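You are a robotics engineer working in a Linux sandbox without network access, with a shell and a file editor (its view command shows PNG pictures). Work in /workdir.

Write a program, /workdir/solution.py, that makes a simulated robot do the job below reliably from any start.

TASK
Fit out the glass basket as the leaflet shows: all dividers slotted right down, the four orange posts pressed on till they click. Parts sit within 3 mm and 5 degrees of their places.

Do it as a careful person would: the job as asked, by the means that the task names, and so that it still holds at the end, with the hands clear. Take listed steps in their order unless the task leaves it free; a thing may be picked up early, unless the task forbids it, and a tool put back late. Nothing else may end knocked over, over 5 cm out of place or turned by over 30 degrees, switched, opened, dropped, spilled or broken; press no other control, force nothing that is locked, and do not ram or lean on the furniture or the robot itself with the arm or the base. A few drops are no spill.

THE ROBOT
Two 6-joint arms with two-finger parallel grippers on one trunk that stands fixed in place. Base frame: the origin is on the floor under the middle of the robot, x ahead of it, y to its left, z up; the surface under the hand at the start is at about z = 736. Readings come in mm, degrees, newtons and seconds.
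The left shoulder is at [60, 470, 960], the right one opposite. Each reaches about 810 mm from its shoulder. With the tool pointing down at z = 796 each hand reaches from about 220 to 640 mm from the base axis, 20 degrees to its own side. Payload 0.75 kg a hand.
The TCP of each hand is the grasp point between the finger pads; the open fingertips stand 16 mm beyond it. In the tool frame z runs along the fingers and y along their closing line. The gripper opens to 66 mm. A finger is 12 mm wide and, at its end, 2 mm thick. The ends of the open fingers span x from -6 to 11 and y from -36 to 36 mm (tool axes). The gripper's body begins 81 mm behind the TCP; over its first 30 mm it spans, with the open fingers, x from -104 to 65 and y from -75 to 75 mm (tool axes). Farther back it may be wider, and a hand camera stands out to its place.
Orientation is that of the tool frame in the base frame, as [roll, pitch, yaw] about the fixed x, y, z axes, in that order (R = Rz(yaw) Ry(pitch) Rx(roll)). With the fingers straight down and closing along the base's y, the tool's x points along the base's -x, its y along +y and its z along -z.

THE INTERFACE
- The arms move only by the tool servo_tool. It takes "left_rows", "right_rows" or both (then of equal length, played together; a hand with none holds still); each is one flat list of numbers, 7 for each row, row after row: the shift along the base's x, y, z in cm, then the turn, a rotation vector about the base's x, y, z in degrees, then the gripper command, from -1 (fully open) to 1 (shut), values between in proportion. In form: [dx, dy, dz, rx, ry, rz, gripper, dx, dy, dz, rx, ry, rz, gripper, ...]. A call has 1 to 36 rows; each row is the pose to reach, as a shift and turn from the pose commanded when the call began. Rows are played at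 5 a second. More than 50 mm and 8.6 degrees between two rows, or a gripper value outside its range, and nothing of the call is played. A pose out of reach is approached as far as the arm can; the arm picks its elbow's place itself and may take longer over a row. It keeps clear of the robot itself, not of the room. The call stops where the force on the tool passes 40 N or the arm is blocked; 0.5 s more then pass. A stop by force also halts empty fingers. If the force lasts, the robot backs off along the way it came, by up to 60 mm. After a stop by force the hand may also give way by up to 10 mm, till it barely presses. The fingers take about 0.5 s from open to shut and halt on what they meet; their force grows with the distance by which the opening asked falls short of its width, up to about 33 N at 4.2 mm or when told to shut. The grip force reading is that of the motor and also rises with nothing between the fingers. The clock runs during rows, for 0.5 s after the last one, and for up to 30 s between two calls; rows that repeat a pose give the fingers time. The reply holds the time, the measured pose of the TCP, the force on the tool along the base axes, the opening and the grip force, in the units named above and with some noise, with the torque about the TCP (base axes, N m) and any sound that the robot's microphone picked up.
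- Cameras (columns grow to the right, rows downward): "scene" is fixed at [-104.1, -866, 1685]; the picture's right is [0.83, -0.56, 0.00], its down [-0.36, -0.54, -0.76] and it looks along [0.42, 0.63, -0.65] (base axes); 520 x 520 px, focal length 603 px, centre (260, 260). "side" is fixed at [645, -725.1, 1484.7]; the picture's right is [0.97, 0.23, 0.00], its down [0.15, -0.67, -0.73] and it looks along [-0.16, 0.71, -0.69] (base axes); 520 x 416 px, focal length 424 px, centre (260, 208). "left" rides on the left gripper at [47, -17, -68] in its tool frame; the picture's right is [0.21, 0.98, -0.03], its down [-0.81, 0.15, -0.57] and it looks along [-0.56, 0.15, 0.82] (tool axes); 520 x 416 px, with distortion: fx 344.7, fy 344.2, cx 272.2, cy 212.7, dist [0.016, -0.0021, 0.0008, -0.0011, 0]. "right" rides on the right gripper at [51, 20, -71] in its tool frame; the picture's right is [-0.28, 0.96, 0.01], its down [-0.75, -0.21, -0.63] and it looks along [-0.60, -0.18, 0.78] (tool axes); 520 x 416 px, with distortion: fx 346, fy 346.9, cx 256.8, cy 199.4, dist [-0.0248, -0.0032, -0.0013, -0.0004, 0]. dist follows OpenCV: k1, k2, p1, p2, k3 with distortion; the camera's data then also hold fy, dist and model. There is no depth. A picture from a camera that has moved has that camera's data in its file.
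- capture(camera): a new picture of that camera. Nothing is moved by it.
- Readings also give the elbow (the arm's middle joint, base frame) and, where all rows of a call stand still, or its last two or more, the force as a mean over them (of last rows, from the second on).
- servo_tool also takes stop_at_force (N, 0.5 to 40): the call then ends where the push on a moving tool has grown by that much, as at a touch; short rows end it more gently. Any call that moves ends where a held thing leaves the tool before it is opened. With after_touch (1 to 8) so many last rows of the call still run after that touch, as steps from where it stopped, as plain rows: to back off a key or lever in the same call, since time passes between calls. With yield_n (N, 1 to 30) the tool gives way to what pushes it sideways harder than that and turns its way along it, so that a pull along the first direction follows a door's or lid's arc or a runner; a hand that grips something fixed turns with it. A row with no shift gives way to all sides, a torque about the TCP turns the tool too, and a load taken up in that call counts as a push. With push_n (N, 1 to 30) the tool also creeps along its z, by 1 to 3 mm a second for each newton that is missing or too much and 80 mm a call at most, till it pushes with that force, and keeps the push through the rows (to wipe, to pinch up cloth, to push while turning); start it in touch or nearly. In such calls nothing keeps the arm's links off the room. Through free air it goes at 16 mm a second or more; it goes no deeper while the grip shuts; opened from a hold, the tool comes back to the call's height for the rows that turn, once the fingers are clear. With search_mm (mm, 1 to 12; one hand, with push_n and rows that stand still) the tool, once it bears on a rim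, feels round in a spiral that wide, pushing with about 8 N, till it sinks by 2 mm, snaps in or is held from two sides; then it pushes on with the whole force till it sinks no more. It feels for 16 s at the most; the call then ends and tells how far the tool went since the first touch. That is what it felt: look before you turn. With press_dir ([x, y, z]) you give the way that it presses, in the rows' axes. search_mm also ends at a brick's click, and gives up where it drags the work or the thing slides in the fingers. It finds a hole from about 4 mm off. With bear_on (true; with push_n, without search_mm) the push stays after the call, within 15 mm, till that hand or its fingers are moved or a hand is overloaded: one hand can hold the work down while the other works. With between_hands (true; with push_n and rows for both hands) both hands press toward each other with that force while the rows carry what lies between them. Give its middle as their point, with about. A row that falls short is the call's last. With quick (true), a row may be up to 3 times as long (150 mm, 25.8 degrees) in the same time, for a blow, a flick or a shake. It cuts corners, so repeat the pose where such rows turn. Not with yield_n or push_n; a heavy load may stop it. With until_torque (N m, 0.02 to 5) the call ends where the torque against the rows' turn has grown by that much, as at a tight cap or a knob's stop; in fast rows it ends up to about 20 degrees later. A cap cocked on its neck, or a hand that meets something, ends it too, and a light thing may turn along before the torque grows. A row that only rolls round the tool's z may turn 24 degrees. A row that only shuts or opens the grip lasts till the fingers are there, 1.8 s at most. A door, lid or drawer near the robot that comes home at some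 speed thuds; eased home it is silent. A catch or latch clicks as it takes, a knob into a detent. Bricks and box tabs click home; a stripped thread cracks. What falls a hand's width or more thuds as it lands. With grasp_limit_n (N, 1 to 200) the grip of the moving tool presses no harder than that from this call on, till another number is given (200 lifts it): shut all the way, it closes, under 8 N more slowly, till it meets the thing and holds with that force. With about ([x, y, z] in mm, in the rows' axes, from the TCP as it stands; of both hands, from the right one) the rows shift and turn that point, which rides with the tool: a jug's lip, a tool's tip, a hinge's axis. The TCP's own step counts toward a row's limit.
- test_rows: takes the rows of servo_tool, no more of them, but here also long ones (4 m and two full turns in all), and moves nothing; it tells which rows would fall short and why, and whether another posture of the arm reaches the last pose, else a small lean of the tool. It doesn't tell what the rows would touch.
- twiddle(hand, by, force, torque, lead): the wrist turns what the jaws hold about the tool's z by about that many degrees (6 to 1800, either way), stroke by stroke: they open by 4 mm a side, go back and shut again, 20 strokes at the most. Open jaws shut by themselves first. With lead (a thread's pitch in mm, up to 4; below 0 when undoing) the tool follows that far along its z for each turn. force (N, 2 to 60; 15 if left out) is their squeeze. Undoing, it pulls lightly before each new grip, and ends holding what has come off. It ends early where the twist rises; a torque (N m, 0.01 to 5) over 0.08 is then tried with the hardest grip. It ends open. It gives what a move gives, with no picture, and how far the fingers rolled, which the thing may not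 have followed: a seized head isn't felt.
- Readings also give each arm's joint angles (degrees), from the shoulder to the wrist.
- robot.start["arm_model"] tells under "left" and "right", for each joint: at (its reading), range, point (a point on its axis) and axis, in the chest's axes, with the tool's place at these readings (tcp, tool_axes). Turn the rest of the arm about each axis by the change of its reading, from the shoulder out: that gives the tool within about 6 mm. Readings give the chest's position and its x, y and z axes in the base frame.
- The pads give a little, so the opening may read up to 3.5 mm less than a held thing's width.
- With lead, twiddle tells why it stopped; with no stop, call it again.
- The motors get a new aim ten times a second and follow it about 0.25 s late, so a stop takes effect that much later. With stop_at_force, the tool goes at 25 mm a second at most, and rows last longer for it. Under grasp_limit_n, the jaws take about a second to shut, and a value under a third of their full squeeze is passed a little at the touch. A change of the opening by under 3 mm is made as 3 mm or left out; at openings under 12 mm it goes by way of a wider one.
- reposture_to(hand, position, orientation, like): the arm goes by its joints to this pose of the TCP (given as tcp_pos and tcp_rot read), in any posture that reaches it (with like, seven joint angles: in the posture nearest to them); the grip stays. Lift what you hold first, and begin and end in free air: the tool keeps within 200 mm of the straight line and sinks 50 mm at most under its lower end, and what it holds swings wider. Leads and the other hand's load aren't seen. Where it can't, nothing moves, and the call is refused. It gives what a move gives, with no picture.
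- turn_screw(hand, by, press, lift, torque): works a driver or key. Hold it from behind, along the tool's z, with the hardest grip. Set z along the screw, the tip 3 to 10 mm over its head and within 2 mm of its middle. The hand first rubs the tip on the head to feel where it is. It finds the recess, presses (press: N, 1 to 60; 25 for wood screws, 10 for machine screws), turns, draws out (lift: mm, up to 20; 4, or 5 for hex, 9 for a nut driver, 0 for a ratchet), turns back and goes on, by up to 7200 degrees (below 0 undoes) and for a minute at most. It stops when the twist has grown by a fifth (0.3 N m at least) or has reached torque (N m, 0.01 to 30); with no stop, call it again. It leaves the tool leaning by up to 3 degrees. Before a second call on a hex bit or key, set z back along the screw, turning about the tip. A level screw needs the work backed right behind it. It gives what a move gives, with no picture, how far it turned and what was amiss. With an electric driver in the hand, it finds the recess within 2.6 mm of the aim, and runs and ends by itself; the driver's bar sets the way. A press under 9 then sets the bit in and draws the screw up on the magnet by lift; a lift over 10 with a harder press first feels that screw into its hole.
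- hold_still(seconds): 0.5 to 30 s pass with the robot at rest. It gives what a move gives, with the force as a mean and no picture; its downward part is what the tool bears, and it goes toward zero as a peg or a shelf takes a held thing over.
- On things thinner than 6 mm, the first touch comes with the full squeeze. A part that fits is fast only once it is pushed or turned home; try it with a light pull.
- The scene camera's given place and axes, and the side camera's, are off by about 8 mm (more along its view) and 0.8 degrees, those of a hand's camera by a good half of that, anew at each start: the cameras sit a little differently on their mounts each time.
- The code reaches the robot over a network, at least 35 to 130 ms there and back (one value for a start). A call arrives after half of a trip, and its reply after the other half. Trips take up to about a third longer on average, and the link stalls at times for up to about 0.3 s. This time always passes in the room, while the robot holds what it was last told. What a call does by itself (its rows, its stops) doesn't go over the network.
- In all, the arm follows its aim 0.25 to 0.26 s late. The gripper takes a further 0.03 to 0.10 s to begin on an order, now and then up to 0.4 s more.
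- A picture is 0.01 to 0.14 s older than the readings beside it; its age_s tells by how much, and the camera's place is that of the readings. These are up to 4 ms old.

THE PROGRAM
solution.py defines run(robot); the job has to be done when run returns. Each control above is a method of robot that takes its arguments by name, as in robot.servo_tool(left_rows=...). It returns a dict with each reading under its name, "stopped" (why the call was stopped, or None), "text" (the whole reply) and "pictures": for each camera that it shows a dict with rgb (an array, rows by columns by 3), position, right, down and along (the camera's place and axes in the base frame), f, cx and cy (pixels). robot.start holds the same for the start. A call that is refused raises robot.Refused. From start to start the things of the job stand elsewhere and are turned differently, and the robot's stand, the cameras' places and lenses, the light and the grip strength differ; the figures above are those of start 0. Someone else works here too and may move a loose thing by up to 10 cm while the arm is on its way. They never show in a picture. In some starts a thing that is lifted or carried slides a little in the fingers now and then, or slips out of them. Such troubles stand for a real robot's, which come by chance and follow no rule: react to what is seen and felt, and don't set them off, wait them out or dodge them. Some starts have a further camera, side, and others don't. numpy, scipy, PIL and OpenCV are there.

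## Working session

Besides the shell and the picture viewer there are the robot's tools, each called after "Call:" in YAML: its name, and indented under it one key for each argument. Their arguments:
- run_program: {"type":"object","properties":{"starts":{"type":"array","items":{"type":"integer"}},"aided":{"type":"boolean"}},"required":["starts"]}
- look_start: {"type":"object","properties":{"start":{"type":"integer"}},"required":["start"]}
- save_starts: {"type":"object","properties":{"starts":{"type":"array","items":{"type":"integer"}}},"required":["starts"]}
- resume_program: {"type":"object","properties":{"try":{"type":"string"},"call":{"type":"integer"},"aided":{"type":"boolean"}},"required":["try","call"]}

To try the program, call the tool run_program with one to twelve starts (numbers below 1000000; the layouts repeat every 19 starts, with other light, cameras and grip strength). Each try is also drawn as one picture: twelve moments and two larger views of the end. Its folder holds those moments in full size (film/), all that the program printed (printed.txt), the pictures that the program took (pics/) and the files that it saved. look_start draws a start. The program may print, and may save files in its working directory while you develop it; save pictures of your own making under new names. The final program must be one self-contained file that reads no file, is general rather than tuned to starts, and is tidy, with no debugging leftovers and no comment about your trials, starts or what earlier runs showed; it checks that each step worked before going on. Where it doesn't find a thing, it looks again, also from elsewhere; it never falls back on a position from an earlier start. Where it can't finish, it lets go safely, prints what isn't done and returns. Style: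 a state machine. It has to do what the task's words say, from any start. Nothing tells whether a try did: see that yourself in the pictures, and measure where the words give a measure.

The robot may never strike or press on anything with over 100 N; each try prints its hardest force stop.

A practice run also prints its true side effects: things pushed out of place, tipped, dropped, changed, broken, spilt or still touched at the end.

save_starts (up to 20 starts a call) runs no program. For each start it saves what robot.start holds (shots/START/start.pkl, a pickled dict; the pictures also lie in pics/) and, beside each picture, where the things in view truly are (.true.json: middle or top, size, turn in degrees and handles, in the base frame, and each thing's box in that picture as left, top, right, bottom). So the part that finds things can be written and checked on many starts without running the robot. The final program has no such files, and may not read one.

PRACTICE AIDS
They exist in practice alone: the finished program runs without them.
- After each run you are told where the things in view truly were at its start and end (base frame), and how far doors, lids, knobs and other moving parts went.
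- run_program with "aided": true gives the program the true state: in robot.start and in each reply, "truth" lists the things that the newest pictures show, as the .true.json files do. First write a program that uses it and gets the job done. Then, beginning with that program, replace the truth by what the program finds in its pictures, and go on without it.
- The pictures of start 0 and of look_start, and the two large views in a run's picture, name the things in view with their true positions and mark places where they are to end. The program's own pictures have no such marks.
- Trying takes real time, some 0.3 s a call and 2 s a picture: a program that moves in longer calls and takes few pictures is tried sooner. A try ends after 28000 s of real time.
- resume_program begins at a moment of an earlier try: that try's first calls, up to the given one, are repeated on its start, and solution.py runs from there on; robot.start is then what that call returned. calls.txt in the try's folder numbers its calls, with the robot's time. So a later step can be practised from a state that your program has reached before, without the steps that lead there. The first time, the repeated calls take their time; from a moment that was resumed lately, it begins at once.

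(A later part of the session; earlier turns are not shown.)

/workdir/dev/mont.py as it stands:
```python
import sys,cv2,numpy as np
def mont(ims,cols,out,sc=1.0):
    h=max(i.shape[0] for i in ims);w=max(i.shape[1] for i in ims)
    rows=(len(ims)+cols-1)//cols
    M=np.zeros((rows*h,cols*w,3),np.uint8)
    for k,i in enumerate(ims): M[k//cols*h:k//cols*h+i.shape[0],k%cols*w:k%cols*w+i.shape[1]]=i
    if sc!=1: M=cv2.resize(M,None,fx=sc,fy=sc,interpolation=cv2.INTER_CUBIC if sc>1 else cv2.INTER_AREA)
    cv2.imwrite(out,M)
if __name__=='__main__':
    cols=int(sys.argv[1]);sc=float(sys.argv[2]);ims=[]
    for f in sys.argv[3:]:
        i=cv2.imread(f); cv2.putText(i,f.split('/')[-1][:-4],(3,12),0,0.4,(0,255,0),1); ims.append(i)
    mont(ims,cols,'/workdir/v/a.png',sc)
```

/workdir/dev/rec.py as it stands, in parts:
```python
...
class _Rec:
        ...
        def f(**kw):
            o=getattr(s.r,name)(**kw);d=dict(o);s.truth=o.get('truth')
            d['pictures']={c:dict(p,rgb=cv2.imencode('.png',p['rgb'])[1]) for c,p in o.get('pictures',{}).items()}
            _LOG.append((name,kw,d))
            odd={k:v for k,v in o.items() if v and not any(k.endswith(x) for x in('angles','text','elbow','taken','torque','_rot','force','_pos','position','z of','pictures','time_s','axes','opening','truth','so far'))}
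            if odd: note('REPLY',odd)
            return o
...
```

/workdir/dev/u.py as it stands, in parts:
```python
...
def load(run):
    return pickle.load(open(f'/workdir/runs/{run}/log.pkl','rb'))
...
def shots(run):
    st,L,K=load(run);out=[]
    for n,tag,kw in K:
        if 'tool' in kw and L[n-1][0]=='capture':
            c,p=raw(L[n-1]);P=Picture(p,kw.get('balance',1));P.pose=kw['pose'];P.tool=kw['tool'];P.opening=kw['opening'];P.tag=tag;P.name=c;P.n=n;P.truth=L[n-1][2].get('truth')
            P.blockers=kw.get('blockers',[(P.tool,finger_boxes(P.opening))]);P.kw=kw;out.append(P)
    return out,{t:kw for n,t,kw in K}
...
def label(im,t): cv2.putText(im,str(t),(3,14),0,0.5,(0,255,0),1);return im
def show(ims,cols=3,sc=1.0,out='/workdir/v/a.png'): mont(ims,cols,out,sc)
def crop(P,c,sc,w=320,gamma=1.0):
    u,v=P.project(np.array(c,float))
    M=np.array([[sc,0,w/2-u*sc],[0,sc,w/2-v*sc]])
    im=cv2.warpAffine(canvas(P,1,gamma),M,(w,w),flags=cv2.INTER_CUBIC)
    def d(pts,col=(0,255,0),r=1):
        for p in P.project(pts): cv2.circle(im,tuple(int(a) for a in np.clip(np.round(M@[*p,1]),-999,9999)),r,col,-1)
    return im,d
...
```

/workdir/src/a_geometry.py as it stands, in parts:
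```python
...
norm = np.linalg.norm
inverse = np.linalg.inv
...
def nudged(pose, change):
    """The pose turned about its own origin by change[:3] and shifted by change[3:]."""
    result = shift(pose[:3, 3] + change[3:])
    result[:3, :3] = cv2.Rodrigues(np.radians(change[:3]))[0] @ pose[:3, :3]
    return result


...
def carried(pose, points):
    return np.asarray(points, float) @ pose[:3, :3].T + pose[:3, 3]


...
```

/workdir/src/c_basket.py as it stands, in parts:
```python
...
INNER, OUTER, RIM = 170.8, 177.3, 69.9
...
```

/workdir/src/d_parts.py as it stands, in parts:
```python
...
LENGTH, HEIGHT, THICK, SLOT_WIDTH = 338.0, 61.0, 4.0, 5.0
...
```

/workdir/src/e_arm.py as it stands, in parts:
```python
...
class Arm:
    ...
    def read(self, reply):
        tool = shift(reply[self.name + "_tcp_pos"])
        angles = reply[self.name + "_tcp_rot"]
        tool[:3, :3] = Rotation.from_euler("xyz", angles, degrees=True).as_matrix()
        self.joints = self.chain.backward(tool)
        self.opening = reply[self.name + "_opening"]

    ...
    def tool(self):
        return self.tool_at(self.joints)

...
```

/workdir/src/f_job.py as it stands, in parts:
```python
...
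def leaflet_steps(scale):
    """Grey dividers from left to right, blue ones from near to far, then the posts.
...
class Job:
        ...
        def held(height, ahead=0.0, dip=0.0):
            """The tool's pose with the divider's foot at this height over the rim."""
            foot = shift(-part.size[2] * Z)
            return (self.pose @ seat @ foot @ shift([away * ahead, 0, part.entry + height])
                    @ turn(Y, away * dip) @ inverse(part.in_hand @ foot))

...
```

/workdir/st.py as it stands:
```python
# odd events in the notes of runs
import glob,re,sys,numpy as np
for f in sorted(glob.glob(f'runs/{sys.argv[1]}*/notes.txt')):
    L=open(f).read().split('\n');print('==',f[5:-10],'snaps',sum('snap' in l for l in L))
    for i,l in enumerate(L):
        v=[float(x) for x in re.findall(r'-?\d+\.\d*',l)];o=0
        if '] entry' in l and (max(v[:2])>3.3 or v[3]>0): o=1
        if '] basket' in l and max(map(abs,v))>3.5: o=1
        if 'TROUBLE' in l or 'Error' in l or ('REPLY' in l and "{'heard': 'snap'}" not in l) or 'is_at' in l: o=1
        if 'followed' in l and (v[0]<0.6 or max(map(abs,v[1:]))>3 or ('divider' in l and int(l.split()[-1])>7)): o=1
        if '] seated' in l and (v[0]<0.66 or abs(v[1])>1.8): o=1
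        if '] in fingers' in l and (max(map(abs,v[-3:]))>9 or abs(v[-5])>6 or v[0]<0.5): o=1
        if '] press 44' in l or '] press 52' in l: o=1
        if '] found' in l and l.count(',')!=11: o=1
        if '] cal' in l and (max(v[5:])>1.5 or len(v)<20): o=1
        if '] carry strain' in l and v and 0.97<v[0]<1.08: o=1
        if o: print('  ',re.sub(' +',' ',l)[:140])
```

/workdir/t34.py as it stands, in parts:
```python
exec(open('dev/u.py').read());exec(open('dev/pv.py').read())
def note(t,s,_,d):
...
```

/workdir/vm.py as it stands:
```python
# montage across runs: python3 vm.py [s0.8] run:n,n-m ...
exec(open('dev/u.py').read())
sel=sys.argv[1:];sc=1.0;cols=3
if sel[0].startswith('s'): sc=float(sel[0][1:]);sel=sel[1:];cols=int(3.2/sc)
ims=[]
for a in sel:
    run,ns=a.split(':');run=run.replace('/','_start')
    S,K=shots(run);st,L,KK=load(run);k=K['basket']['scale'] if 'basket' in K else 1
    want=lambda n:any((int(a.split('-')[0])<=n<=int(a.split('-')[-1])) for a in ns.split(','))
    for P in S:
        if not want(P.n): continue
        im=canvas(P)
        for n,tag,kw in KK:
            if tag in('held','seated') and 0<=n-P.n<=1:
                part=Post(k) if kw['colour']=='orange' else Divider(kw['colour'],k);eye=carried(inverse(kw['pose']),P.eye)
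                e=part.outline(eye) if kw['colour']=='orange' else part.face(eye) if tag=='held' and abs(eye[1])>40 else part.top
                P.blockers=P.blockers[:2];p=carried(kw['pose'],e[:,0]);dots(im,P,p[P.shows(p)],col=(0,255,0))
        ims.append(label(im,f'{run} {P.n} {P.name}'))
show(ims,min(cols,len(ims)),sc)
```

Call:
run_program:
  starts: [112,113,114,115,116,117,118,119,120,121,122,123]

```text
start 112: the program ran to its end; ended at 712 s after 440 calls; force stops 0; side effects: none; picture: runs/021_start112/film.png
truly, at the start (base frame, mm): beige glass basket middle [452.0, -24.0, 785.0], turned -85.0 degrees; grey divider middle [459.0, 433.0, 777.0], turned -171.0 degrees; blue divider middle [486.0, -285.0, 777.0], turned -167.0 degrees; grey divider middle [465.0, 408.0, 777.0], turned -171.0 degrees; blue divider middle [492.0, -336.0, 777.0], turned -171.0 degrees; grey divider middle [472.0, 343.0, 777.0], turned -171.0 degrees; blue divider middle [506.0, -399.0, 777.0], turned -171.0 degrees; grey divider middle [480.0, 293.0, 777.0], turned 19.0 degrees; blue divider middle [513.0, -449.0, 777.0], turned -171.0 degrees; orange stacking post middle [346.0, 358.0, 771.0], turned 27.0 degrees; orange stacking post middle [386.0, -392.0, 771.0], turned -25.0 degrees; orange stacking post middle [585.0, 387.0, 771.0], turned 95.0 degrees; orange stacking post middle [618.0, -356.0, 771.0], turned -148.0 degrees; black drain tray middle [502.0, -374.0, 756.0], turned -81.0 degrees; new white cartridge middle [599.0, -511.0, 782.0], turned -86.0 degrees
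truly, at the end (base frame, mm): beige glass basket middle [450.0, -24.0, 785.0], turned -85.0 degrees; grey divider middle [442.0, 71.0, 781.0], turned -175.0 degrees; blue divider middle [544.0, -14.0, 781.0], turned -85.0 degrees; grey divider middle [447.0, 8.0, 781.0], turned -175.0 degrees; blue divider middle [356.0, -32.0, 781.0], turned -85.0 degrees; grey divider middle [453.0, -55.0, 781.0], turned -175.0 degrees; blue divider middle [419.0, -26.0, 781.0], turned -85.0 degrees; grey divider middle [459.0, -117.0, 781.0], turned -175.0 degrees; blue divider middle [482.0, -20.0, 781.0], turned -85.0 degrees; orange stacking post middle [286.0, 114.0, 834.0], turned 15.0 degrees; orange stacking post middle [312.0, -188.0, 834.0], turned -94.0 degrees; orange stacking post middle [587.0, 140.0, 834.0], turned 114.0 degrees; orange stacking post middle [614.0, -161.0, 834.0], turned -158.0 degrees; black drain tray middle [468.0, 368.0, 756.0], turned -81.0 degrees; black drain tray middle [502.0, -374.0, 756.0], turned -81.0 degrees; new white cartridge middle [599.0, -511.0, 782.0], turned -86.0 degrees
slotting: the basket is not in sight

start 113: the program ran to its end; ended at 682 s after 421 calls; force stops 0; side effects: none; picture: runs/021_start113/film.png
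truly, at the start (base frame, mm): beige glass basket middle [451.0, -9.0, 777.0], turned -171.0 degrees; grey divider middle [458.0, 408.0, 769.0], turned 14.0 degrees; blue divider middle [526.0, -264.0, 769.0], turned -169.0 degrees; grey divider middle [464.0, 371.0, 769.0], turned -172.0 degrees; blue divider middle [536.0, -318.0, 769.0], turned -169.0 degrees; grey divider middle [468.0, 297.0, 769.0], turned -175.0 degrees; blue divider middle [547.0, -373.0, 769.0], turned -169.0 degrees; grey divider middle [477.0, 229.0, 769.0], turned -173.0 degrees; blue divider middle [557.0, -428.0, 769.0], turned -169.0 degrees; orange stacking post middle [327.0, 315.0, 762.0], turned -1.0 degrees; orange stacking post middle [415.0, -370.0, 762.0], turned -93.0 degrees; orange stacking post middle [576.0, 334.0, 762.0], turned -162.0 degrees; orange stacking post middle [680.0, -321.0, 762.0], turned -61.0 degrees; black drain tray middle [542.0, -346.0, 746.0], turned -79.0 degrees; black drain tray middle [466.0, 325.0, 746.0], turned -85.0 degrees
truly, at the end (base frame, mm): beige glass basket middle [449.0, -9.0, 777.0], turned -171.0 degrees; grey divider middle [433.0, 94.0, 773.0], turned 9.0 degrees; blue divider middle [483.0, -3.0, 773.0], turned -81.0 degrees; grey divider middle [444.0, 25.0, 773.0], turned -171.0 degrees; blue divider middle [346.0, -25.0, 773.0], turned -81.0 degrees; grey divider middle [454.0, -43.0, 773.0], turned -171.0 degrees; blue divider middle [415.0, -14.0, 773.0], turned -81.0 degrees; grey divider middle [465.0, -111.0, 773.0], turned 9.0 degrees; blue divider middle [552.0, 7.0, 773.0], turned -81.0 degrees; orange stacking post middle [259.0, 130.0, 832.0], turned 97.0 degrees; orange stacking post middle [310.0, -199.0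, 832.0], turned 50.0 degrees; orange stacking post middle [587.0, 182.0, 832.0], turned -138.0 degrees; orange stacking post middle [639.0, -147.0, 832.0], turned -96.0 degrees; black drain tray middle [466.0, 325.0, 746.0], turned -85.0 degrees; black drain tray middle [542.0, -346.0, 746.0], turned -79.0 degrees; new white cartridge middle [652.0, -488.0, 770.0], turned -82.0 degrees

start 114: the program ran to its end; ended at 697 s after 438 calls; force stops 0; side effects: none; picture: runs/021_start114/film.png
truly, at the start (base frame, mm): beige glass basket middle [555.0, 25.0, 779.0], turned -89.0 degrees; grey divider middle [493.0, 457.0, 771.0], turned -166.0 degrees; blue divider middle [578.0, -379.0, 771.0], turned 2.0 degrees; grey divider middle [574.0, -270.0, 771.0], turned -178.0 degrees; blue divider middle [537.0, 293.0, 771.0], turned -171.0 degrees; grey divider middle [572.0, -216.0, 771.0], turned -178.0 degrees; blue divider middle [576.0, -325.0, 771.0], turned -178.0 degrees; grey divider middle [519.0, 351.0, 771.0], turned -166.0 degrees; blue divider middle [506.0, 404.0, 771.0], turned 15.0 degrees; orange stacking post middle [398.0, 347.0, 765.0], turned 58.0 degrees; orange stacking post middle [437.0, -303.0, 765.0], turned 38.0 degrees; orange stacking post middle [635.0, 408.0, 765.0], turned -82.0 degrees; orange stacking post middle [717.0, -294.0, 765.0], turned -35.0 degrees; black drain tray middle [513.0, 377.0, 748.0], turned -76.0 degrees
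truly, at the end (base frame, mm): beige glass basket middle [542.0, 24.0, 779.0], turned -89.0 degrees; grey divider middle [540.0, 125.0, 775.0], turned -179.0 degrees; blue divider middle [440.0, 21.0, 775.0], turned 91.0 degrees; grey divider middle [545.0, -78.0, 775.0], turned -179.0 degrees; blue divider middle [644.0, 25.0, 775.0], turned 91.0 degrees; grey divider middle [543.0, -10.0, 775.0], turned -179.0 degrees; blue divider middle [508.0, 23.0, 775.0], turned -89.0 degrees; grey divider middle [541.0, 58.0, 775.0], turned -179.0 degrees; blue divider middle [576.0, 24.0, 775.0], turned -89.0 degrees; orange stacking post middle [375.0, 183.0, 832.0], turned 59.0 degrees; orange stacking post middle [383.0, -143.0, 832.0], turned 99.0 degrees; orange stacking post middle [701.0, 191.0, 832.0], turned -140.0 degrees; orange stacking post middle [709.0, -135.0, 832.0], turned -17.0 degrees; black drain tray middle [513.0, 378.0, 748.0], turned -76.0 degrees; black drain tray middle [575.0, -297.0, 748.0], turned -88.0 degrees; new white cartridge middle [666.0, -456.0, 773.0], turned -86.0 degrees

start 115: the program ran to its end; ended at 674 s after 419 calls; force stops 0; side effects: none; picture: runs/021_start115/film.png
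truly, at the start (base frame, mm): beige glass basket middle [532.0, -30.0, 789.0], turned -105.0 degrees; grey divider middle [570.0, 358.0, 781.0], turned 164.0 degrees; blue divider middle [542.0, 261.0, 781.0], turned 165.0 degrees; grey divider middle [556.0, 310.0, 781.0], turned 164.0 degrees; blue divider middle [414.0, -303.0, 781.0], turned 175.0 degrees; grey divider middle [416.0, -267.0, 781.0], turned -4.0 degrees; blue divider middle [410.0, -353.0, 781.0], turned 175.0 degrees; grey divider middle [529.0, 213.0, 781.0], turned 164.0 degrees; blue divider middle [406.0, -403.0, 781.0], turned 175.0 degrees; orange stacking post middle [438.0, 317.0, 775.0], turned 41.0 degrees; orange stacking post middle [313.0, -318.0, 775.0], turned 29.0 degrees; orange stacking post middle [661.0, 254.0, 775.0], turned 21.0 degrees; orange stacking post middle [542.0, -339.0, 775.0], turned -31.0 degrees; black drain tray middle [412.0, -328.0, 760.0], turned -95.0 degrees
truly, at the end (base frame, mm): beige glass basket middle [523.0, -25.0, 789.0], turned -105.0 degrees; grey divider middle [547.0, 65.0, 785.0], turned 165.0 degrees; blue divider middle [433.0, -1.0, 785.0], turned 75.0 degrees; grey divider middle [531.0, 5.0, 785.0], turned 165.0 degrees; blue divider middle [493.0, -17.0, 785.0], turned -105.0 degrees; grey divider middle [499.0, -115.0, 785.0], turned -15.0 degrees; blue divider middle [553.0, -33.0, 785.0], turned -105.0 degrees; grey divider middle [515.0, -55.0, 785.0], turned 165.0 degrees; blue divider middle [613.0, -49.0, 785.0], turned -105.0 degrees; orange stacking post middle [417.0, 158.0, 838.0], turned -50.0 degrees; orange stacking post middle [339.0, -130.0, 838.0], turned 71.0 degrees; orange stacking post middle [706.0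, 80.0, 838.0], turned -25.0 degrees; orange stacking post middle [628.0, -208.0, 838.0], turned 29.0 degrees; black drain tray middle [411.0, -329.0, 760.0], turned -94.0 degrees; new white cartridge middle [465.0, -577.0, 786.0], turned -102.0 degrees; black drain tray middle [549.0, 286.0, 760.0], turned -106.0 degrees

start 116: the program ran to its end; ended at 719 s after 439 calls; force stops 0; side effects: none; picture: runs/021_start116/film.png
truly, at the start (base frame, mm): beige glass basket middle [469.0, -5.0, 775.0], turned -78.0 degrees; grey divider middle [411.0, 424.0, 766.0], turned -176.0 degrees; blue divider middle [559.0, -220.0, 766.0], turned -166.0 degrees; grey divider middle [415.0, 368.0, 766.0], turned -176.0 degrees; blue divider middle [575.0, -275.0, 766.0], turned -164.0 degrees; grey divider middle [419.0, 313.0, 766.0], turned -176.0 degrees; blue divider middle [590.0, -362.0, 766.0], turned -163.0 degrees; grey divider middle [422.0, 258.0, 766.0], turned -176.0 degrees; blue divider middle [603.0, -394.0, 766.0], turned -164.0 degrees; orange stacking post middle [288.0, 332.0, 760.0], turned -158.0 degrees; orange stacking post middle [468.0, -348.0, 760.0], turned -14.0 degrees; orange stacking post middle [545.0, 350.0, 760.0], turned -116.0 degrees; orange stacking post middle [703.0, -299.0, 760.0], turned -149.0 degrees; black drain tray middle [417.0, 341.0, 744.0], turned -86.0 degrees; black drain tray middle [580.0, -313.0, 744.0], turned -74.0 degrees
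truly, at the end (base frame, mm): beige glass basket middle [466.0, -6.0, 775.0], turned -78.0 degrees; grey divider middle [443.0, 95.0, 771.0], turned -168.0 degrees; blue divider middle [500.0, 1.0, 771.0], turned -78.0 degrees; grey divider middle [458.0, 28.0, 771.0], turned -168.0 degrees; blue divider middle [432.0, -14.0, 771.0], turned -78.0 degrees; grey divider middle [473.0, -40.0, 771.0], turned 12.0 degrees; blue divider middle [365.0, -28.0, 771.0], turned -78.0 degrees; grey divider middle [488.0, -107.0, 771.0], turned 12.0 degrees; blue divider middle [566.0, 16.0, 771.0], turned -78.0 degrees; orange stacking post middle [269.0, 121.0, 829.0], turned 154.0 degrees; orange stacking post middle [339.0, -203.0, 829.0], turned -4.0 degrees; orange stacking post middle [593.0, 191.0, 829.0], turned -108.0 degrees; orange stacking post middle [663.0, -133.0, 829.0], turned -92.0 degrees; black drain tray middle [416.0, 341.0, 744.0], turned -86.0 degrees; black drain tray middle [580.0, -313.0, 744.0], turned -74.0 degrees; new white cartridge middle [668.0, -489.0, 768.0], turned -78.0 degrees

start 117: the program ran to its end; ended at 702 s after 425 calls; force stops 0; side effects: none; picture: runs/021_start117/film.png
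truly, at the start (base frame, mm): beige glass basket middle [548.0, 9.0, 791.0], turned -95.0 degrees; grey divider middle [556.0, 462.0, 782.0], turned -169.0 degrees; blue divider middle [534.0, -253.0, 782.0], turned 176.0 degrees; grey divider middle [557.0, 406.0, 782.0], turned -179.0 degrees; blue divider middle [531.0, -308.0, 782.0], turned 176.0 degrees; grey divider middle [558.0, 350.0, 782.0], turned -179.0 degrees; blue divider middle [527.0, -364.0, 782.0], turned 176.0 degrees; grey divider middle [559.0, 294.0, 782.0], turned -179.0 degrees; blue divider middle [522.0, -431.0, 782.0], turned 177.0 degrees; orange stacking post middle [428.0, 375.0, 776.0], turned 138.0 degrees; orange stacking post middle [413.0, -330.0, 776.0], turned 114.0 degrees; orange stacking post middle [687.0, 380.0, 776.0], turned -92.0 degrees; orange stacking post middle [658.0, -345.0, 776.0], turned 58.0 degrees; black drain tray middle [529.0, -336.0, 759.0], turned -94.0 degrees
truly, at the end (base frame, mm): beige glass basket middle [562.0, -2.0, 791.0], turned -95.0 degrees; grey divider middle [571.0, 101.0, 786.0], turned 175.0 degrees; blue divider middle [534.0, -253.0, 782.0], turned 176.0 degrees; grey divider middle [571.0, 89.0, 844.0], turned 175.0 degrees; blue divider middle [531.0, -308.0, 782.0], turned 176.0 degrees; grey divider middle [558.0, 350.0, 782.0], turned -179.0 degrees; blue divider middle [527.0, -364.0, 782.0], turned 176.0 degrees; grey divider middle [559.0, 294.0, 782.0], turned -179.0 degrees; blue divider middle [522.0, -431.0, 782.0], turned 177.0 degrees; orange stacking post middle [428.0, 375.0, 776.0], turned 138.0 degrees; orange stacking post middle [413.0, -330.0, 776.0], turned 114.0 degrees; orange stacking post middle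 [687.0, 380.0, 776.0], turned -92.0 degrees; orange stacking post middle [658.0, -345.0, 776.0], turned 58.0 degrees; black drain tray middle [529.0, -336.0, 759.0], turned -94.0 degrees; black drain tray middle [558.0, 377.0, 759.0], turned -89.0 degrees; new white cartridge middle [608.0, -517.0, 784.0], turned -93.0 degrees
checking: the part is not home
checking: the basket is not in sight
picking: the part is no longer where it was
choosing: a part is missing
slotting: the basket is not in sight
slotting: the basket is not in sight
slotting: the basket is not in sight
slotting: the basket is not in sight
slotting: the basket is not in sight
slotting: the basket is not in sight
Not done: grey divider 2 from the left
Not done: grey divider 3 from the left
Not done: grey divider 4 from the left
Not done: blue divider 1 from the front
Not done: blue divider 2 from the front
Not done: blue divider 3 from the front
Not done: blue divider 4 from the front
Not done: far left post
Not done: far right post
Not done: near left post
Not done: near right post

start 118: the program ran to its end; ended at 603 s after 376 calls; force stops 0; side effects: none; picture: runs/021_start118/film.png
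truly, at the start (base frame, mm): beige glass basket middle [437.0, 17.0, 790.0], turned -84.0 degrees; grey divider middle [475.0, -218.0, 781.0], turned -176.0 degrees; blue divider middle [479.0, -251.0, 781.0], turned 7.0 degrees; grey divider middle [484.0, -325.0, 781.0], turned 4.0 degrees; blue divider middle [420.0, 384.0, 781.0], turned -5.0 degrees; grey divider middle [424.0, 451.0, 781.0], turned -4.0 degrees; blue divider middle [488.0, -379.0, 781.0], turned 5.0 degrees; grey divider middle [410.0, 276.0, 781.0], turned 174.0 degrees; blue divider middle [415.0, 330.0, 781.0], turned -5.0 degrees; orange stacking post middle [305.0, 367.0, 775.0], turned -11.0 degrees; orange stacking post middle [344.0, -309.0, 775.0], turned -87.0 degrees; orange stacking post middle [542.0, 344.0, 775.0], turned 167.0 degrees; orange stacking post middle [602.0, -282.0, 775.0], turned 1.0 degrees; black drain tray middle [482.0, -298.0, 759.0], turned -85.0 degrees; black drain tray middle [418.0, 357.0, 759.0], turned -96.0 degrees; new white cartridge middle [590.0, -474.0, 784.0], turned -85.0 degrees
truly, at the end (base frame, mm): beige glass basket middle [435.0, 17.0, 790.0], turned -85.0 degrees; grey divider middle [438.0, -17.0, 785.0], turned -175.0 degrees; blue divider middle [402.0, 14.0, 785.0], turned 95.0 degrees; grey divider middle [445.0, -84.0, 785.0], turned 5.0 degrees; blue divider middle [469.0, 19.0, 785.0], turned -85.0 degrees; grey divider middle [426.0, 116.0, 785.0], turned 5.0 degrees; blue divider middle [336.0, 7.0, 785.0], turned 95.0 degrees; grey divider middle [432.0, 50.0, 785.0], turned -175.0 degrees; blue divider middle [536.0, 26.0, 785.0], turned -85.0 degrees; orange stacking post middle [259.0, 162.0, 843.0], turned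 -33.0 degrees; orange stacking post middle [290.0, -159.0, 843.0], turned -156.0 degrees; orange stacking post middle [580.0, 192.0, 843.0], turned -157.0 degrees; orange stacking post middle [611.0, -128.0, 843.0], turned 50.0 degrees; black drain tray middle [418.0, 357.0, 759.0], turned -96.0 degrees; black drain tray middle [482.0, -298.0, 759.0], turned -85.0 degrees; new white cartridge middle [590.0, -474.0, 784.0], turned -85.0 degrees

start 119: the program ran to its end; ended at 700 s after 425 calls; force stops 0; side effects: none; picture: runs/021_start119/film.png
truly, at the start (base frame, mm): beige glass basket middle [432.0, 110.0, 783.0], turned -163.0 degrees; grey divider middle [361.0, 484.0, 775.0], turned -159.0 degrees; blue divider middle [486.0, -156.0, 775.0], turned -164.0 degrees; grey divider middle [370.0, 452.0, 775.0], turned -161.0 degrees; blue divider middle [500.0, -204.0, 775.0], turned -164.0 degrees; grey divider middle [387.0, 404.0, 775.0], turned -161.0 degrees; blue divider middle [522.0, -264.0, 775.0], turned -168.0 degrees; grey divider middle [403.0, 357.0, 775.0], turned -161.0 degrees; blue divider middle [528.0, -300.0, 775.0], turned -172.0 degrees; orange stacking post middle [268.0, 389.0, 769.0], turned 39.0 degrees; orange stacking post middle [395.0, -260.0, 769.0], turned 32.0 degrees; orange stacking post middle [488.0, 466.0, 769.0], turned -69.0 degrees; orange stacking post middle [590.0, -204.0, 769.0], turned 41.0 degrees; black drain tray middle [507.0, -228.0, 755.0], turned -74.0 degrees; black drain tray middle [378.0, 428.0, 755.0], turned -71.0 degrees
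truly, at the end (base frame, mm): beige glass basket middle [429.0, 108.0, 783.0], turned -163.0 degrees; grey divider middle [402.0, 198.0, 779.0], turned -163.0 degrees; blue divider middle [400.0, 100.0, 779.0], turned -73.0 degrees; grey divider middle [420.0, 138.0, 779.0], turned -163.0 degrees; blue divider middle [340.0, 81.0, 779.0], turned -73.0 degrees; grey divider middle [439.0, 79.0, 779.0], turned -163.0 degrees; blue divider middle [460.0, 118.0, 779.0], turned -73.0 degrees; grey divider middle [457.0, 19.0, 779.0], turned -163.0 degrees; blue divider middle [519.0, 136.0, 779.0], turned -73.0 degrees; orange stacking post middle [617.0, 10.0, 832.0], turned -78.0 degrees; orange stacking post middle [331.0, -79.0, 832.0], turned -23.0 degrees; orange stacking post middle [528.0, 296.0, 832.0], turned -53.0 degrees; orange stacking post middle [242.0, 207.0, 832.0], turned 89.0 degrees; black drain tray middle [378.0, 428.0, 755.0], turned -71.0 degrees; black drain tray middle [507.0, -228.0, 755.0], turned -74.0 degrees; new white cartridge middle [628.0, -374.0, 780.0], turned -77.0 degrees

start 120: the program ran to its end; ended at 788 s after 467 calls; force stops 0; side effects: none; picture: runs/021_start120/film.png
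truly, at the start (base frame, mm): beige glass basket middle [461.0, 61.0, 774.0], turned 7.0 degrees; grey divider middle [399.0, 539.0, 766.0], turned 12.0 degrees; blue divider middle [465.0, -190.0, 766.0], turned -172.0 degrees; grey divider middle [400.0, 489.0, 766.0], turned -172.0 degrees; blue divider middle [473.0, -245.0, 766.0], turned -172.0 degrees; grey divider middle [406.0, 428.0, 766.0], turned -177.0 degrees; blue divider middle [481.0, -300.0, 766.0], turned -172.0 degrees; grey divider middle [409.0, 372.0, 766.0], turned -177.0 degrees; blue divider middle [489.0, -356.0, 766.0], turned -172.0 degrees; orange stacking post middle [275.0, 448.0, 759.0], turned 147.0 degrees; orange stacking post middle [349.0, -292.0, 759.0], turned -76.0 degrees; orange stacking post middle [542.0, 470.0, 759.0], turned -63.0 degrees; orange stacking post middle [605.0, -254.0, 759.0], turned 156.0 degrees; black drain tray middle [477.0, -273.0, 743.0], turned -82.0 degrees; black drain tray middle [404.0, 456.0, 743.0], turned -87.0 degrees
truly, at the end (base frame, mm): beige glass basket middle [458.0, 61.0, 774.0], turned 7.0 degrees; grey divider middle [446.0, 165.0, 770.0], turned 7.0 degrees; blue divider middle [492.0, 65.0, 770.0], turned -83.0 degrees; grey divider middle [454.0, 96.0, 770.0], turned -173.0 degrees; blue divider middle [424.0, 58.0, 770.0], turned -83.0 degrees; grey divider middle [462.0, 27.0, 770.0], turned -173.0 degrees; blue divider middle [355.0, 49.0, 770.0], turned -83.0 degrees; grey divider middle [470.0, -42.0, 770.0], turned -173.0 degrees; blue divider middle [562.0, 73.0, 770.0], turned -83.0 degrees; orange stacking post middle [273.0, 207.0, 829.0], turned -131.0 degrees; orange stacking post middle [312.0, -123.0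, 829.0], turned -24.0 degrees; orange stacking post middle [603.0, 246.0, 829.0], turned -131.0 degrees; orange stacking post middle [643.0, -84.0, 829.0], turned -153.0 degrees; black drain tray middle [404.0, 456.0, 743.0], turned -87.0 degrees; black drain tray middle [477.0, -273.0, 743.0], turned -82.0 degrees; new white cartridge middle [588.0, -418.0, 767.0], turned -83.0 degrees
slotting: the part has not entered its seat
slotting: something is in the way

start 121: the program ran to its end; ended at 700 s after 427 calls; force stops 0; side effects: none; picture: runs/021_start121/film.png
truly, at the start (base frame, mm): beige glass basket middle [455.0, 26.0, 786.0], turned -85.0 degrees; grey divider middle [456.0, 423.0, 778.0], turned -175.0 degrees; blue divider middle [459.0, -231.0, 778.0], turned -171.0 degrees; grey divider middle [461.0, 369.0, 778.0], turned -175.0 degrees; blue divider middle [467.0, -284.0, 778.0], turned -171.0 degrees; grey divider middle [465.0, 315.0, 778.0], turned -175.0 degrees; blue divider middle [475.0, -337.0, 778.0], turned -171.0 degrees; grey divider middle [470.0, 261.0, 778.0], turned -175.0 degrees; blue divider middle [483.0, -391.0, 778.0], turned -171.0 degrees; orange stacking post middle [338.0, 332.0, 772.0], turned 68.0 degrees; orange stacking post middle [348.0, -329.0, 772.0], turned 23.0 degrees; orange stacking post middle [587.0, 352.0, 772.0], turned 131.0 degrees; orange stacking post middle [589.0, -292.0, 772.0], turned -98.0 degrees; black drain tray middle [471.0, -311.0, 756.0], turned -81.0 degrees; black drain tray middle [463.0, 342.0, 756.0], turned -85.0 degrees
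truly, at the end (base frame, mm): beige glass basket middle [453.0, 25.0, 786.0], turned -85.0 degrees; grey divider middle [444.0, 124.0, 782.0], turned -175.0 degrees; blue divider middle [487.0, 28.0, 782.0], turned -85.0 degrees; grey divider middle [450.0, 58.0, 782.0], turned -175.0 degrees; blue divider middle [419.0, 21.0, 782.0], turned -85.0 degrees; grey divider middle [461.0, -76.0, 782.0], turned 5.0 degrees; blue divider middle [353.0, 17.0, 782.0], turned -85.0 degrees; grey divider middle [456.0, -9.0, 782.0], turned -175.0 degrees; blue divider middle [553.0, 33.0, 782.0], turned -85.0 degrees; orange stacking post middle [279.0, 172.0, 839.0], turned 148.0 degrees; orange stacking post middle [306.0, -149.0, 839.0], turned 74.0 degrees; orange stacking post middle [599.0, 198.0, 839.0], turned 151.0 degrees; orange stacking post middle [626.0, -122.0, 839.0], turned -47.0 degrees; black drain tray middle [463.0, 342.0, 756.0], turned -85.0 degrees; black drain tray middle [471.0, -310.0, 756.0], turned -81.0 degrees; new white cartridge middle [577.0, -495.0, 780.0], turned -86.0 degrees

start 122: the program ran to its end; ended at 676 s after 413 calls; force stops 0; side effects: none; picture: runs/021_start122/film.png
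truly, at the start (base frame, mm): beige glass basket middle [496.0, 93.0, 775.0], turned -94.0 degrees; grey divider middle [429.0, 470.0, 767.0], turned 7.0 degrees; blue divider middle [474.0, -150.0, 767.0], turned 178.0 degrees; grey divider middle [429.0, 438.0, 767.0], turned -174.0 degrees; blue divider middle [474.0, -213.0, 767.0], turned 176.0 degrees; grey divider middle [435.0, 388.0, 767.0], turned -174.0 degrees; blue divider middle [470.0, -263.0, 767.0], turned 176.0 degrees; grey divider middle [439.0, 350.0, 767.0], turned -177.0 degrees; blue divider middle [467.0, -313.0, 767.0], turned 176.0 degrees; orange stacking post middle [317.0, 401.0, 761.0], turned 54.0 degrees; orange stacking post middle [356.0, -230.0, 761.0], turned 162.0 degrees; orange stacking post middle [547.0, 426.0, 761.0], turned -105.0 degrees; orange stacking post middle [588.0, -246.0, 761.0], turned 84.0 degrees; black drain tray middle [472.0, -238.0, 746.0], turned -94.0 degrees; black drain tray middle [432.0, 413.0, 746.0], turned -84.0 degrees
truly, at the end (base frame, mm): beige glass basket middle [494.0, 94.0, 775.0], turned -94.0 degrees; grey divider middle [501.0, 186.0, 771.0], turned -5.0 degrees; blue divider middle [401.0, 101.0, 771.0], turned -94.0 degrees; grey divider middle [496.0, 125.0, 771.0], turned 175.0 degrees; blue divider middle [463.0, 96.0, 771.0], turned -94.0 degrees; grey divider middle [491.0, 63.0, 771.0], turned 175.0 degrees; blue divider middle [587.0, 86.0, 771.0], turned -94.0 degrees; grey divider middle [487.0, 1.0, 771.0], turned 175.0 degrees; blue divider middle [525.0, 92.0, 771.0], turned -94.0 degrees; orange stacking post middle [356.0, 254.0, 823.0], turned 152.0 degrees; orange stacking post middle [333.0, -43.0, 823.0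], turned -143.0 degrees; orange stacking post middle [654.0, 231.0, 823.0], turned -167.0 degrees; orange stacking post middle [631.0, -67.0, 823.0], turned 66.0 degrees; black drain tray middle [432.0, 413.0, 746.0], turned -84.0 degrees; black drain tray middle [472.0, -239.0, 746.0], turned -94.0 degrees; new white cartridge middle [579.0, -403.0, 772.0], turned -85.0 degrees

start 123: the program ran to its end; ended at 672 s after 386 calls; force stops 0; side effects: none; picture: runs/021_start123/film.png
truly, at the start (base frame, mm): beige glass basket middle [419.0, 140.0, 775.0], turned -82.0 degrees; grey divider middle [379.0, 539.0, 766.0], turned -179.0 degrees; blue divider middle [507.0, -118.0, 766.0], turned 178.0 degrees; grey divider middle [381.0, 487.0, 766.0], turned -179.0 degrees; blue divider middle [505.0, -170.0, 766.0], turned 178.0 degrees; grey divider middle [382.0, 436.0, 766.0], turned -179.0 degrees; blue divider middle [504.0, -221.0, 766.0], turned 178.0 degrees; grey divider middle [383.0, 385.0, 766.0], turned -179.0 degrees; blue divider middle [502.0, -272.0, 766.0], turned 178.0 degrees; orange stacking post middle [262.0, 459.0, 761.0], turned -11.0 degrees; orange stacking post middle [376.0, -190.0, 761.0], turned 74.0 degrees; orange stacking post middle [500.0, 464.0, 761.0], turned 60.0 degrees; orange stacking post middle [624.0, -199.0, 761.0], turned -73.0 degrees; black drain tray middle [381.0, 462.0, 746.0], turned -89.0 degrees; black drain tray middle [505.0, -195.0, 746.0], turned -92.0 degrees
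truly, at the end (base frame, mm): beige glass basket middle [415.0, 141.0, 775.0], turned -83.0 degrees; grey divider middle [403.0, 236.0, 770.0], turned -173.0 degrees; blue divider middle [384.0, 137.0, 770.0], turned -82.0 degrees; grey divider middle [411.0, 173.0, 770.0], turned -173.0 degrees; blue divider middle [511.0, 153.0, 770.0], turned -83.0 degrees; grey divider middle [420.0, 109.0, 770.0], turned -173.0 degrees; blue divider middle [321.0, 129.0, 770.0], turned -83.0 degrees; grey divider middle [428.0, 46.0, 770.0], turned -173.0 degrees; blue divider middle [447.0, 145.0, 770.0], turned -83.0 degrees; orange stacking post middle [244.0, 273.0, 825.0], turned 98.0 degrees; orange stacking post middle [283.0, -31.0, 825.0], turned -176.0 degrees; orange stacking post middle [548.0, 313.0, 825.0], turned -8.0 degrees; orange stacking post middle [587.0, 9.0, 825.0], turned -81.0 degrees; black drain tray middle [381.0, 461.0, 746.0], turned -89.0 degrees; black drain tray middle [505.0, -195.0, 746.0], turned -92.0 degrees; new white cartridge middle [589.0, -399.0, 771.0], turned -82.0 degrees
```

```bash
cd /workdir && cp solution.py v/sol_021.py; cp -r src v/src_021; grep -v '^\[[0-9]*\] \(left\|right\) sight\|divider [gb]\|\] post \[' runs/021_start117/notes.txt | sed 's/  */ /g' | cut -c1-150 | head -90; python3 st.py 021 | awk '/==/{p=($2!="021_start117")} p' | head -90
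```

```text
[40] cal [550.54 12.73 747.18] -4.30 360.76 [0.19 0.21 0.22 0.48 0.24 0.24 0.34 0.26 0.43 0.22 0.47 0.25 0.5 0.33 0.32 0.6 0.47 0.15]
[40] [ 0.64 -0.22 0.6 -1.78 -1.37 -2.95] [-0.04 0.11 -0. 4.99 -6.18 -4.92] [1.02 1.01 0.97]
[40] [-0.97 -0.26 0.13 4.9 -1.22 -2.48] [ 0.37 0.03 -0.06 -2.62 1.98 4.45] [1.02 1.01 0.97]
[57] found ['grey', 'grey', 'grey', 'grey', 'orange', 'orange', 'blue', 'blue', 'blue', 'blue', 'orange', 'orange']
[57] ==== grey divider 1 from the left
[57] plan 0.50 left [-67.68 0. -15.86] 15.00 [557.47 465.21 813.04]
[61] divider followed 0.92 [ 0. 0. -0.01 0.01 -0.07 0. ] 0
[63] at part [-0.2 -0.17 0.06 0.37 0.06 0.94]
[64] shut 3.60 [-0.2 -0.17 0.06 0.37 0.16 0.64]
[66] carry strain 0
[71] in fingers 0.61 1 [ 0.01 0.32 -0.03 0.81 -0.18 0.24]
[71] basket [ 0.07 -0.16 -0.23]
[73] over slot [ 0.22 0.19 -0.04 -0.13 -0.05 -1.42]
[76] in fingers 0.58 1 [-0.13 -0.3 -0.27 -1.06 0.09 -0.7 ]
[76] basket [-0.02 0.5 0.2 ]
[76] entry [1.1 2.78] -8.83 -3.54
[77] down [-1.51 -2.8 -0.73 6.58 -6.13 31.67] [-13.2, 10.4, 24.3]
[82] is_at True [(489, 0.51), (280, 0.78), (197, 0.19)]
[82] is_at False [(508, 0.92), (284, 0.78), (195, 0.59)]
[82] basket [-0.24 6.79 -5.48]
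[82] seated 0.25 2.10 0.59
[82] seated 0.43 61.67 0.49
[82] TROUBLE checking the part is not home 
[103] basket [-0.05 0.19 -0.07]
[121] found ['grey', 'grey', 'grey', 'orange', 'orange', 'blue', 'blue', 'blue', 'blue', 'orange', 'orange']
[121] seated 0.41 0.90 0.72
[121] seated 0.50 57.25 0.33
[121] fallen 0.34 [852.54 130.35 48.75] [ 0.19 -0.95 0.23] 170.71
[121] ==== grey divider 1 from the left
[121] plan 0.37 left [-67.68 0. -15.86] 15.00 [557.8 409.31 813.23]
[125] divider followed 0.92 [-0. 0. -0.03 0. -0.07 0. ] 0
[127] at part [-0.03 -0.09 0.29 0.46 -0.35 0.92]
[128] shut 3.60 [-0.03 -0.09 0.2 0.16 -0.74 0.02]
[130] carry strain 0.09
[135] in fingers 0.63 1 [-0.03 -1.04 -0.06 0.34 0.06 1.25]
[135] basket [-0.04 -0.07 -0.22]
[139] over slot [-0.07 0.05 -0.17 -0.78 -0.46 -1.58]
[142] in fingers 0.39 3 [ 0. 0.81 -0.08 0.6 -0.08 -0.71]
[142] basket [-0.04 -0.09 -0.02]
[142] entry [1.32 2.36] -2.43 -1.49
[143] down [-3. -4.34 -0.36 11.72 -9.61 50.85] [-8.6, 6.5, 35.0]
[148] is_at True [(783, 0.16), (266, 0.0), (211, 0.34)]
[148] is_at False [(828, 0.88), (277, 0.45), (204, 0.7)]
[148] is_at False [(884, 0.86), (254, 0.0), (227, 0.61)]
[148] is_at False [(555, 0.48), (273, 0.22), (106, 0.78)]
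[148] is_at False [(721, 0.88), (281, 0.11), (124, 0.8)]
[148] is_at False [(498, 0.41), (205, 0.0), (204, 0.29)]
[148] is_at False [(368, 0.14), (204, 0.1), (130, 0.39)]
[148] TROUBLE checking the basket is not in sight 
[169] is_at True [(7497, 0.44), (1440, 0.88), (1346, 0.25)]
[169] is_at False [(7577, 0.9), (1446, 0.88), (1403, 0.87)]
[169] basket [-0.14 8.64 -6.2 ]
[187] found ['grey', 'grey', 'orange', 'orange', 'blue', 'blue', 'blue', 'blue', 'orange', 'orange']
[187] seated 0.49 0.70 0.90
[187] seated 0.40 23.89 0.96
[187] fallen 0.35 [693.89 263.06 71.5 ] [0.07 0.66 0.75] 173.09
[190] fallen followed 0.05 [-0.01 -0. 0.01 0.04 -0.07 0.03]
[190] TROUBLE picking the part is no longer where it was 
[210] basket [ 0.01 0.06 -0. ]
[228] found ['grey', 'grey', 'orange', 'orange', 'blue', 'blue', 'blue', 'blue', 'orange', 'orange']
[228] seated 0.55 -0.16 0.89
[228] TROUBLE choosing a part is missing 
[248] basket [-0. 0.03 0.11]
[266] found ['grey', 'grey', 'orange', 'orange', 'blue', 'blue', 'blue', 'blue', 'orange', 'orange']
[266] seated 0.51 1.88 0.02
[266] seated 0.53 8.65 0.01
[266] fallen 0.31 [805.88 113.4 107.38] [-0.33 0.67 0.66] -168.10
[266] ==== grey divider 2 from the left
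[266] plan 1.24 left [-67.18 0. -15.14] 20.00 [559.14 353.33 813.02]
[270] divider followed 0.92 [-0. 0. 0. -0. 0.1 0. ] 1
[273] at part [ 0.02 0.32 0.15 0.24 0.23 -0.21]
[274] shut 3.60 [-0.16 0.42 -0.01 0.09 -0.14 -0.28]
[276] carry strain 0.78
[281] in fingers 0.62 1 [-0.05 -0.16 -0.07 1.07 -0.21 0.15]
[281] basket [ 0.06 -0.57 0.01]
[285] settle 3 [-1.18 1.22 -3.63]
[286] over slot [ 0.07 0.05 -0.13 -0.46 0.2 -0.31]
[289] in fingers 0.69 1 [-0.21 0.14 -0.26 -0.14 -0.07 -0.37]
[289] is_at True [(296, 0.93), (119, 0.11), (111, 0.75)]
[289] is_at False [(313, 0.23), (109, 0.0), (132, 0.63)]
[289] is_at False [(296, 0.93), (26, 0.0), (96, 0.88)]
[289] is_at False [(296, 0.93), (20, 0.05), (95, 0.9)]
[289] is_at False [(250, 0.34), (27, 0.0), (94, 0.43)]
[289] is_at False [(316, 0.56), (72, 0.04), (94, 0.9)]
[289] is_at False [(155, 0.92), (93, 0.91)]
[289] TROUBLE slotting the basket is not in sight 
[302] basket [-0.09 -0.03 0.11]
[302] carry strain 0.78
[308] in fingers 0.65 1 [ 0.05 -0.09 -0.1 0.02 0.09 -0.15]
[308] basket [ 0.08 -0.13 0.09]
== 021_start112 snaps 4
   [167] is_at False [(60, 0.2), (134, 0.0), (30, 0.23)]
   [167] is_at False [(70, 0.09), (141, 0.0), (30, 0.03)]
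   [167] is_at False [(60, 0.2), (130, 0.0), (45, 0.03)]
   [167] is_at False [(60, 0.2), (126, 0.0), (65, 0.09)]
   [167] is_at False [(61, 0.19), (117, 0.0), (60, 0.08)]
   [167] is_at False [(69, 0.1), (144, 0.0), (40, 0.0)]
   [167] TROUBLE slotting the basket is not in sight 
   [298] is_at True [(19, 0.8), (136, 0.89), (110, 0.36)]
== 021_start113 snaps 4
   [187] in fingers 0.76 3 [ 0.06 0.84 0.13 1. 0.01 -18.3 ]
== 021_start114 snaps 4
   [99] in fingers 0.47 5 [-0.04 -0.28 -0.34 0.55 0.32 -1.35]
== 021_start115 snaps 4
== 021_start116 snaps 4
== 021_start118 snaps 4
   [253] is_at True [(18, 0.96), (160, 0.92), (80, 0.24)]
== 021_start119 snaps 4
== 021_start120 snaps 4
   [138] entry [4.63 0.64] -9.12 1.12
   [138] TROUBLE slotting the part has not entered its seat 
   [187] TROUBLE slotting something is in the way 
== 021_start121 snaps 4
   [269] in fingers 0.73 4 [ 0.09 -0.22 0.04 0.07 -0.01 -20.57]
== 021_start122 snaps 4
== 021_start123 snaps 4
```

```bash
cd /workdir && python3 vm.py s1 021/117:70-82
```

```text
(no output)
```

View /workdir/v/a.png

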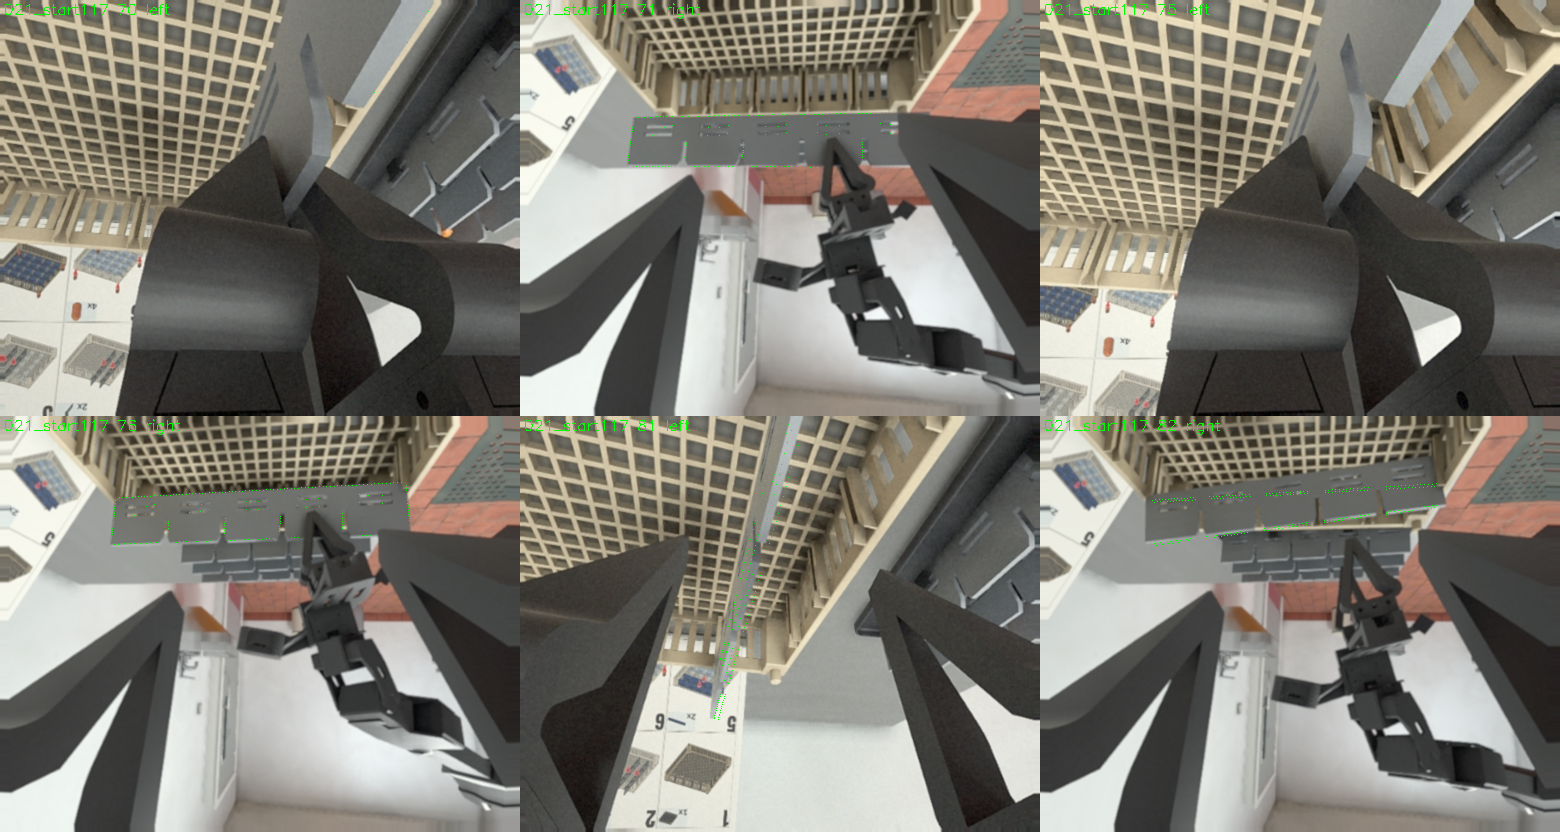

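```bash
cd /workdir && cat > t35.py <<'E'
# divider entries: lateral offset and depth of far / near end
exec(open('dev/u.py').read())
R=[]
for d in sorted(sum((glob.glob(f'runs/{a}*') for a in sys.argv[1:]),[])):
    run=d[5:];st,L,KK=load(run);k=[kw['scale'] for n,t,kw in KK if t=='basket'][0];N=open(d+'/notes.txt').read().split('\n')
    steps={s.name:s for s in leaflet_steps(k)};sh={n:kw for n,t,kw in KK if t=='shot'};held={n:kw for n,t,kw in KK if t=='held'}
    for i,l in enumerate(N):
        if '====' in l: step=steps[l.split('==== ')[1]]
        if '] entry' in l and 'divider' in step.name:
            n=int(l[1:l.index(']')]);kw=held[n];b=[float(x) for x in [m for m in N[i-3:i] if '] basket' in m][-1].split('[')[2].strip(']').split()]
            seat=nudged(kw['basket'],np.r_[0,0,b,0])@step.seat;tool=sh[n-1]['tool'];pose=kw['pose']
            foot=carried(pose,step.part.corners[:2]);foot=foot[np.argsort(-norm(foot-tool[:3,3],axis=1))];f=carried(inverse(seat),foot)
            dn=[m for m in N[i:i+2] if '] down' in m];dz=float(dn[0].split('[')[2].strip('] ').split()[5]) if dn else np.nan
            w=np.sign(carried(inverse(seat),sh[n]['pose'][:3,3])[1])
            R.append((f'{run[:3]}/{run[9:]}:{n} {step.name[0]}{step.name[13]} {L[n-2][1]["camera"][0]}',f[0,1]*w,f[1,1]*w,f[0,2]+0.6*k-1.2*k,f[1,2]-0.6*k,dz,(abs(f[0,0])-LENGTH/2*k)))
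A=np.array([r[1:] for r in R]);print(len(A),'far y (toward watcher), near y, far z, near z, down, ahead');print(np.nanpercentile(A,[0,1,5,25,50,75,95,99,100],axis=0))
for r in R:
    if r[3]>-5.5 or r[4]>-4 or not r[5]<3: print(r[0],np.array(r[1:]))
E
python3 t35.py 015 016 021
cat > /tmp/z.py <<'E'
exec(open('dev/u.py').read())
S,K=shots('021_start117');st,L,KK=load('021_start117');k=K['basket']['scale'];B=[kw['basket'] for n,t,kw in KK if t=='held'][0];P={p.n:p for p in S};ims=[]
for n,x,sc in ((75,-1,3),(76,1,8),(81,1,4),(82,1,8)):
    im,d=crop(P[n],carried(B,np.array([x*165,102,RIM])*k),sc,390,0.8);ims.append(label(im,n))
show(ims,4)
E
python3 /tmp/z.py
```

```text
219 far y (toward watcher), near y, far z, near z, down, ahead
[[ -2.05  -4.53 -19.76 -15.73  -1.8   -1.31]
 [ -1.99  -1.41 -17.67 -15.5   -1.58  -1.16]
 [ -1.22  -1.05 -16.52 -14.49  -1.41  -0.88]
 [ -0.48  -0.45 -14.15 -12.95  -0.93  -0.23]
 [  0.     0.04 -12.93 -12.07  -0.63   0.41]
 [  0.49   0.53 -11.71 -11.14  -0.18   0.88]
 [  1.17   1.14  -9.16  -9.12   0.52   1.3 ]
 [  1.57   1.62  -4.02  -7.58   2.68   1.58]
 [  2.79   2.36   1.12   1.63  50.85   4.47]]
016/109:182 b1 r [-1.89 -4.53 -9.99  1.63   nan  0.82]
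021/117:76 g1 l [ 2.79  1.01 -3.54 -8.83 31.67  1.06]
021/117:142 g1 l [ 0.37  2.36 -2.43 -1.49 50.85  1.32]
021/120:138 g3 l [-0.05 -0.64  1.12 -9.12   nan  4.47]
```

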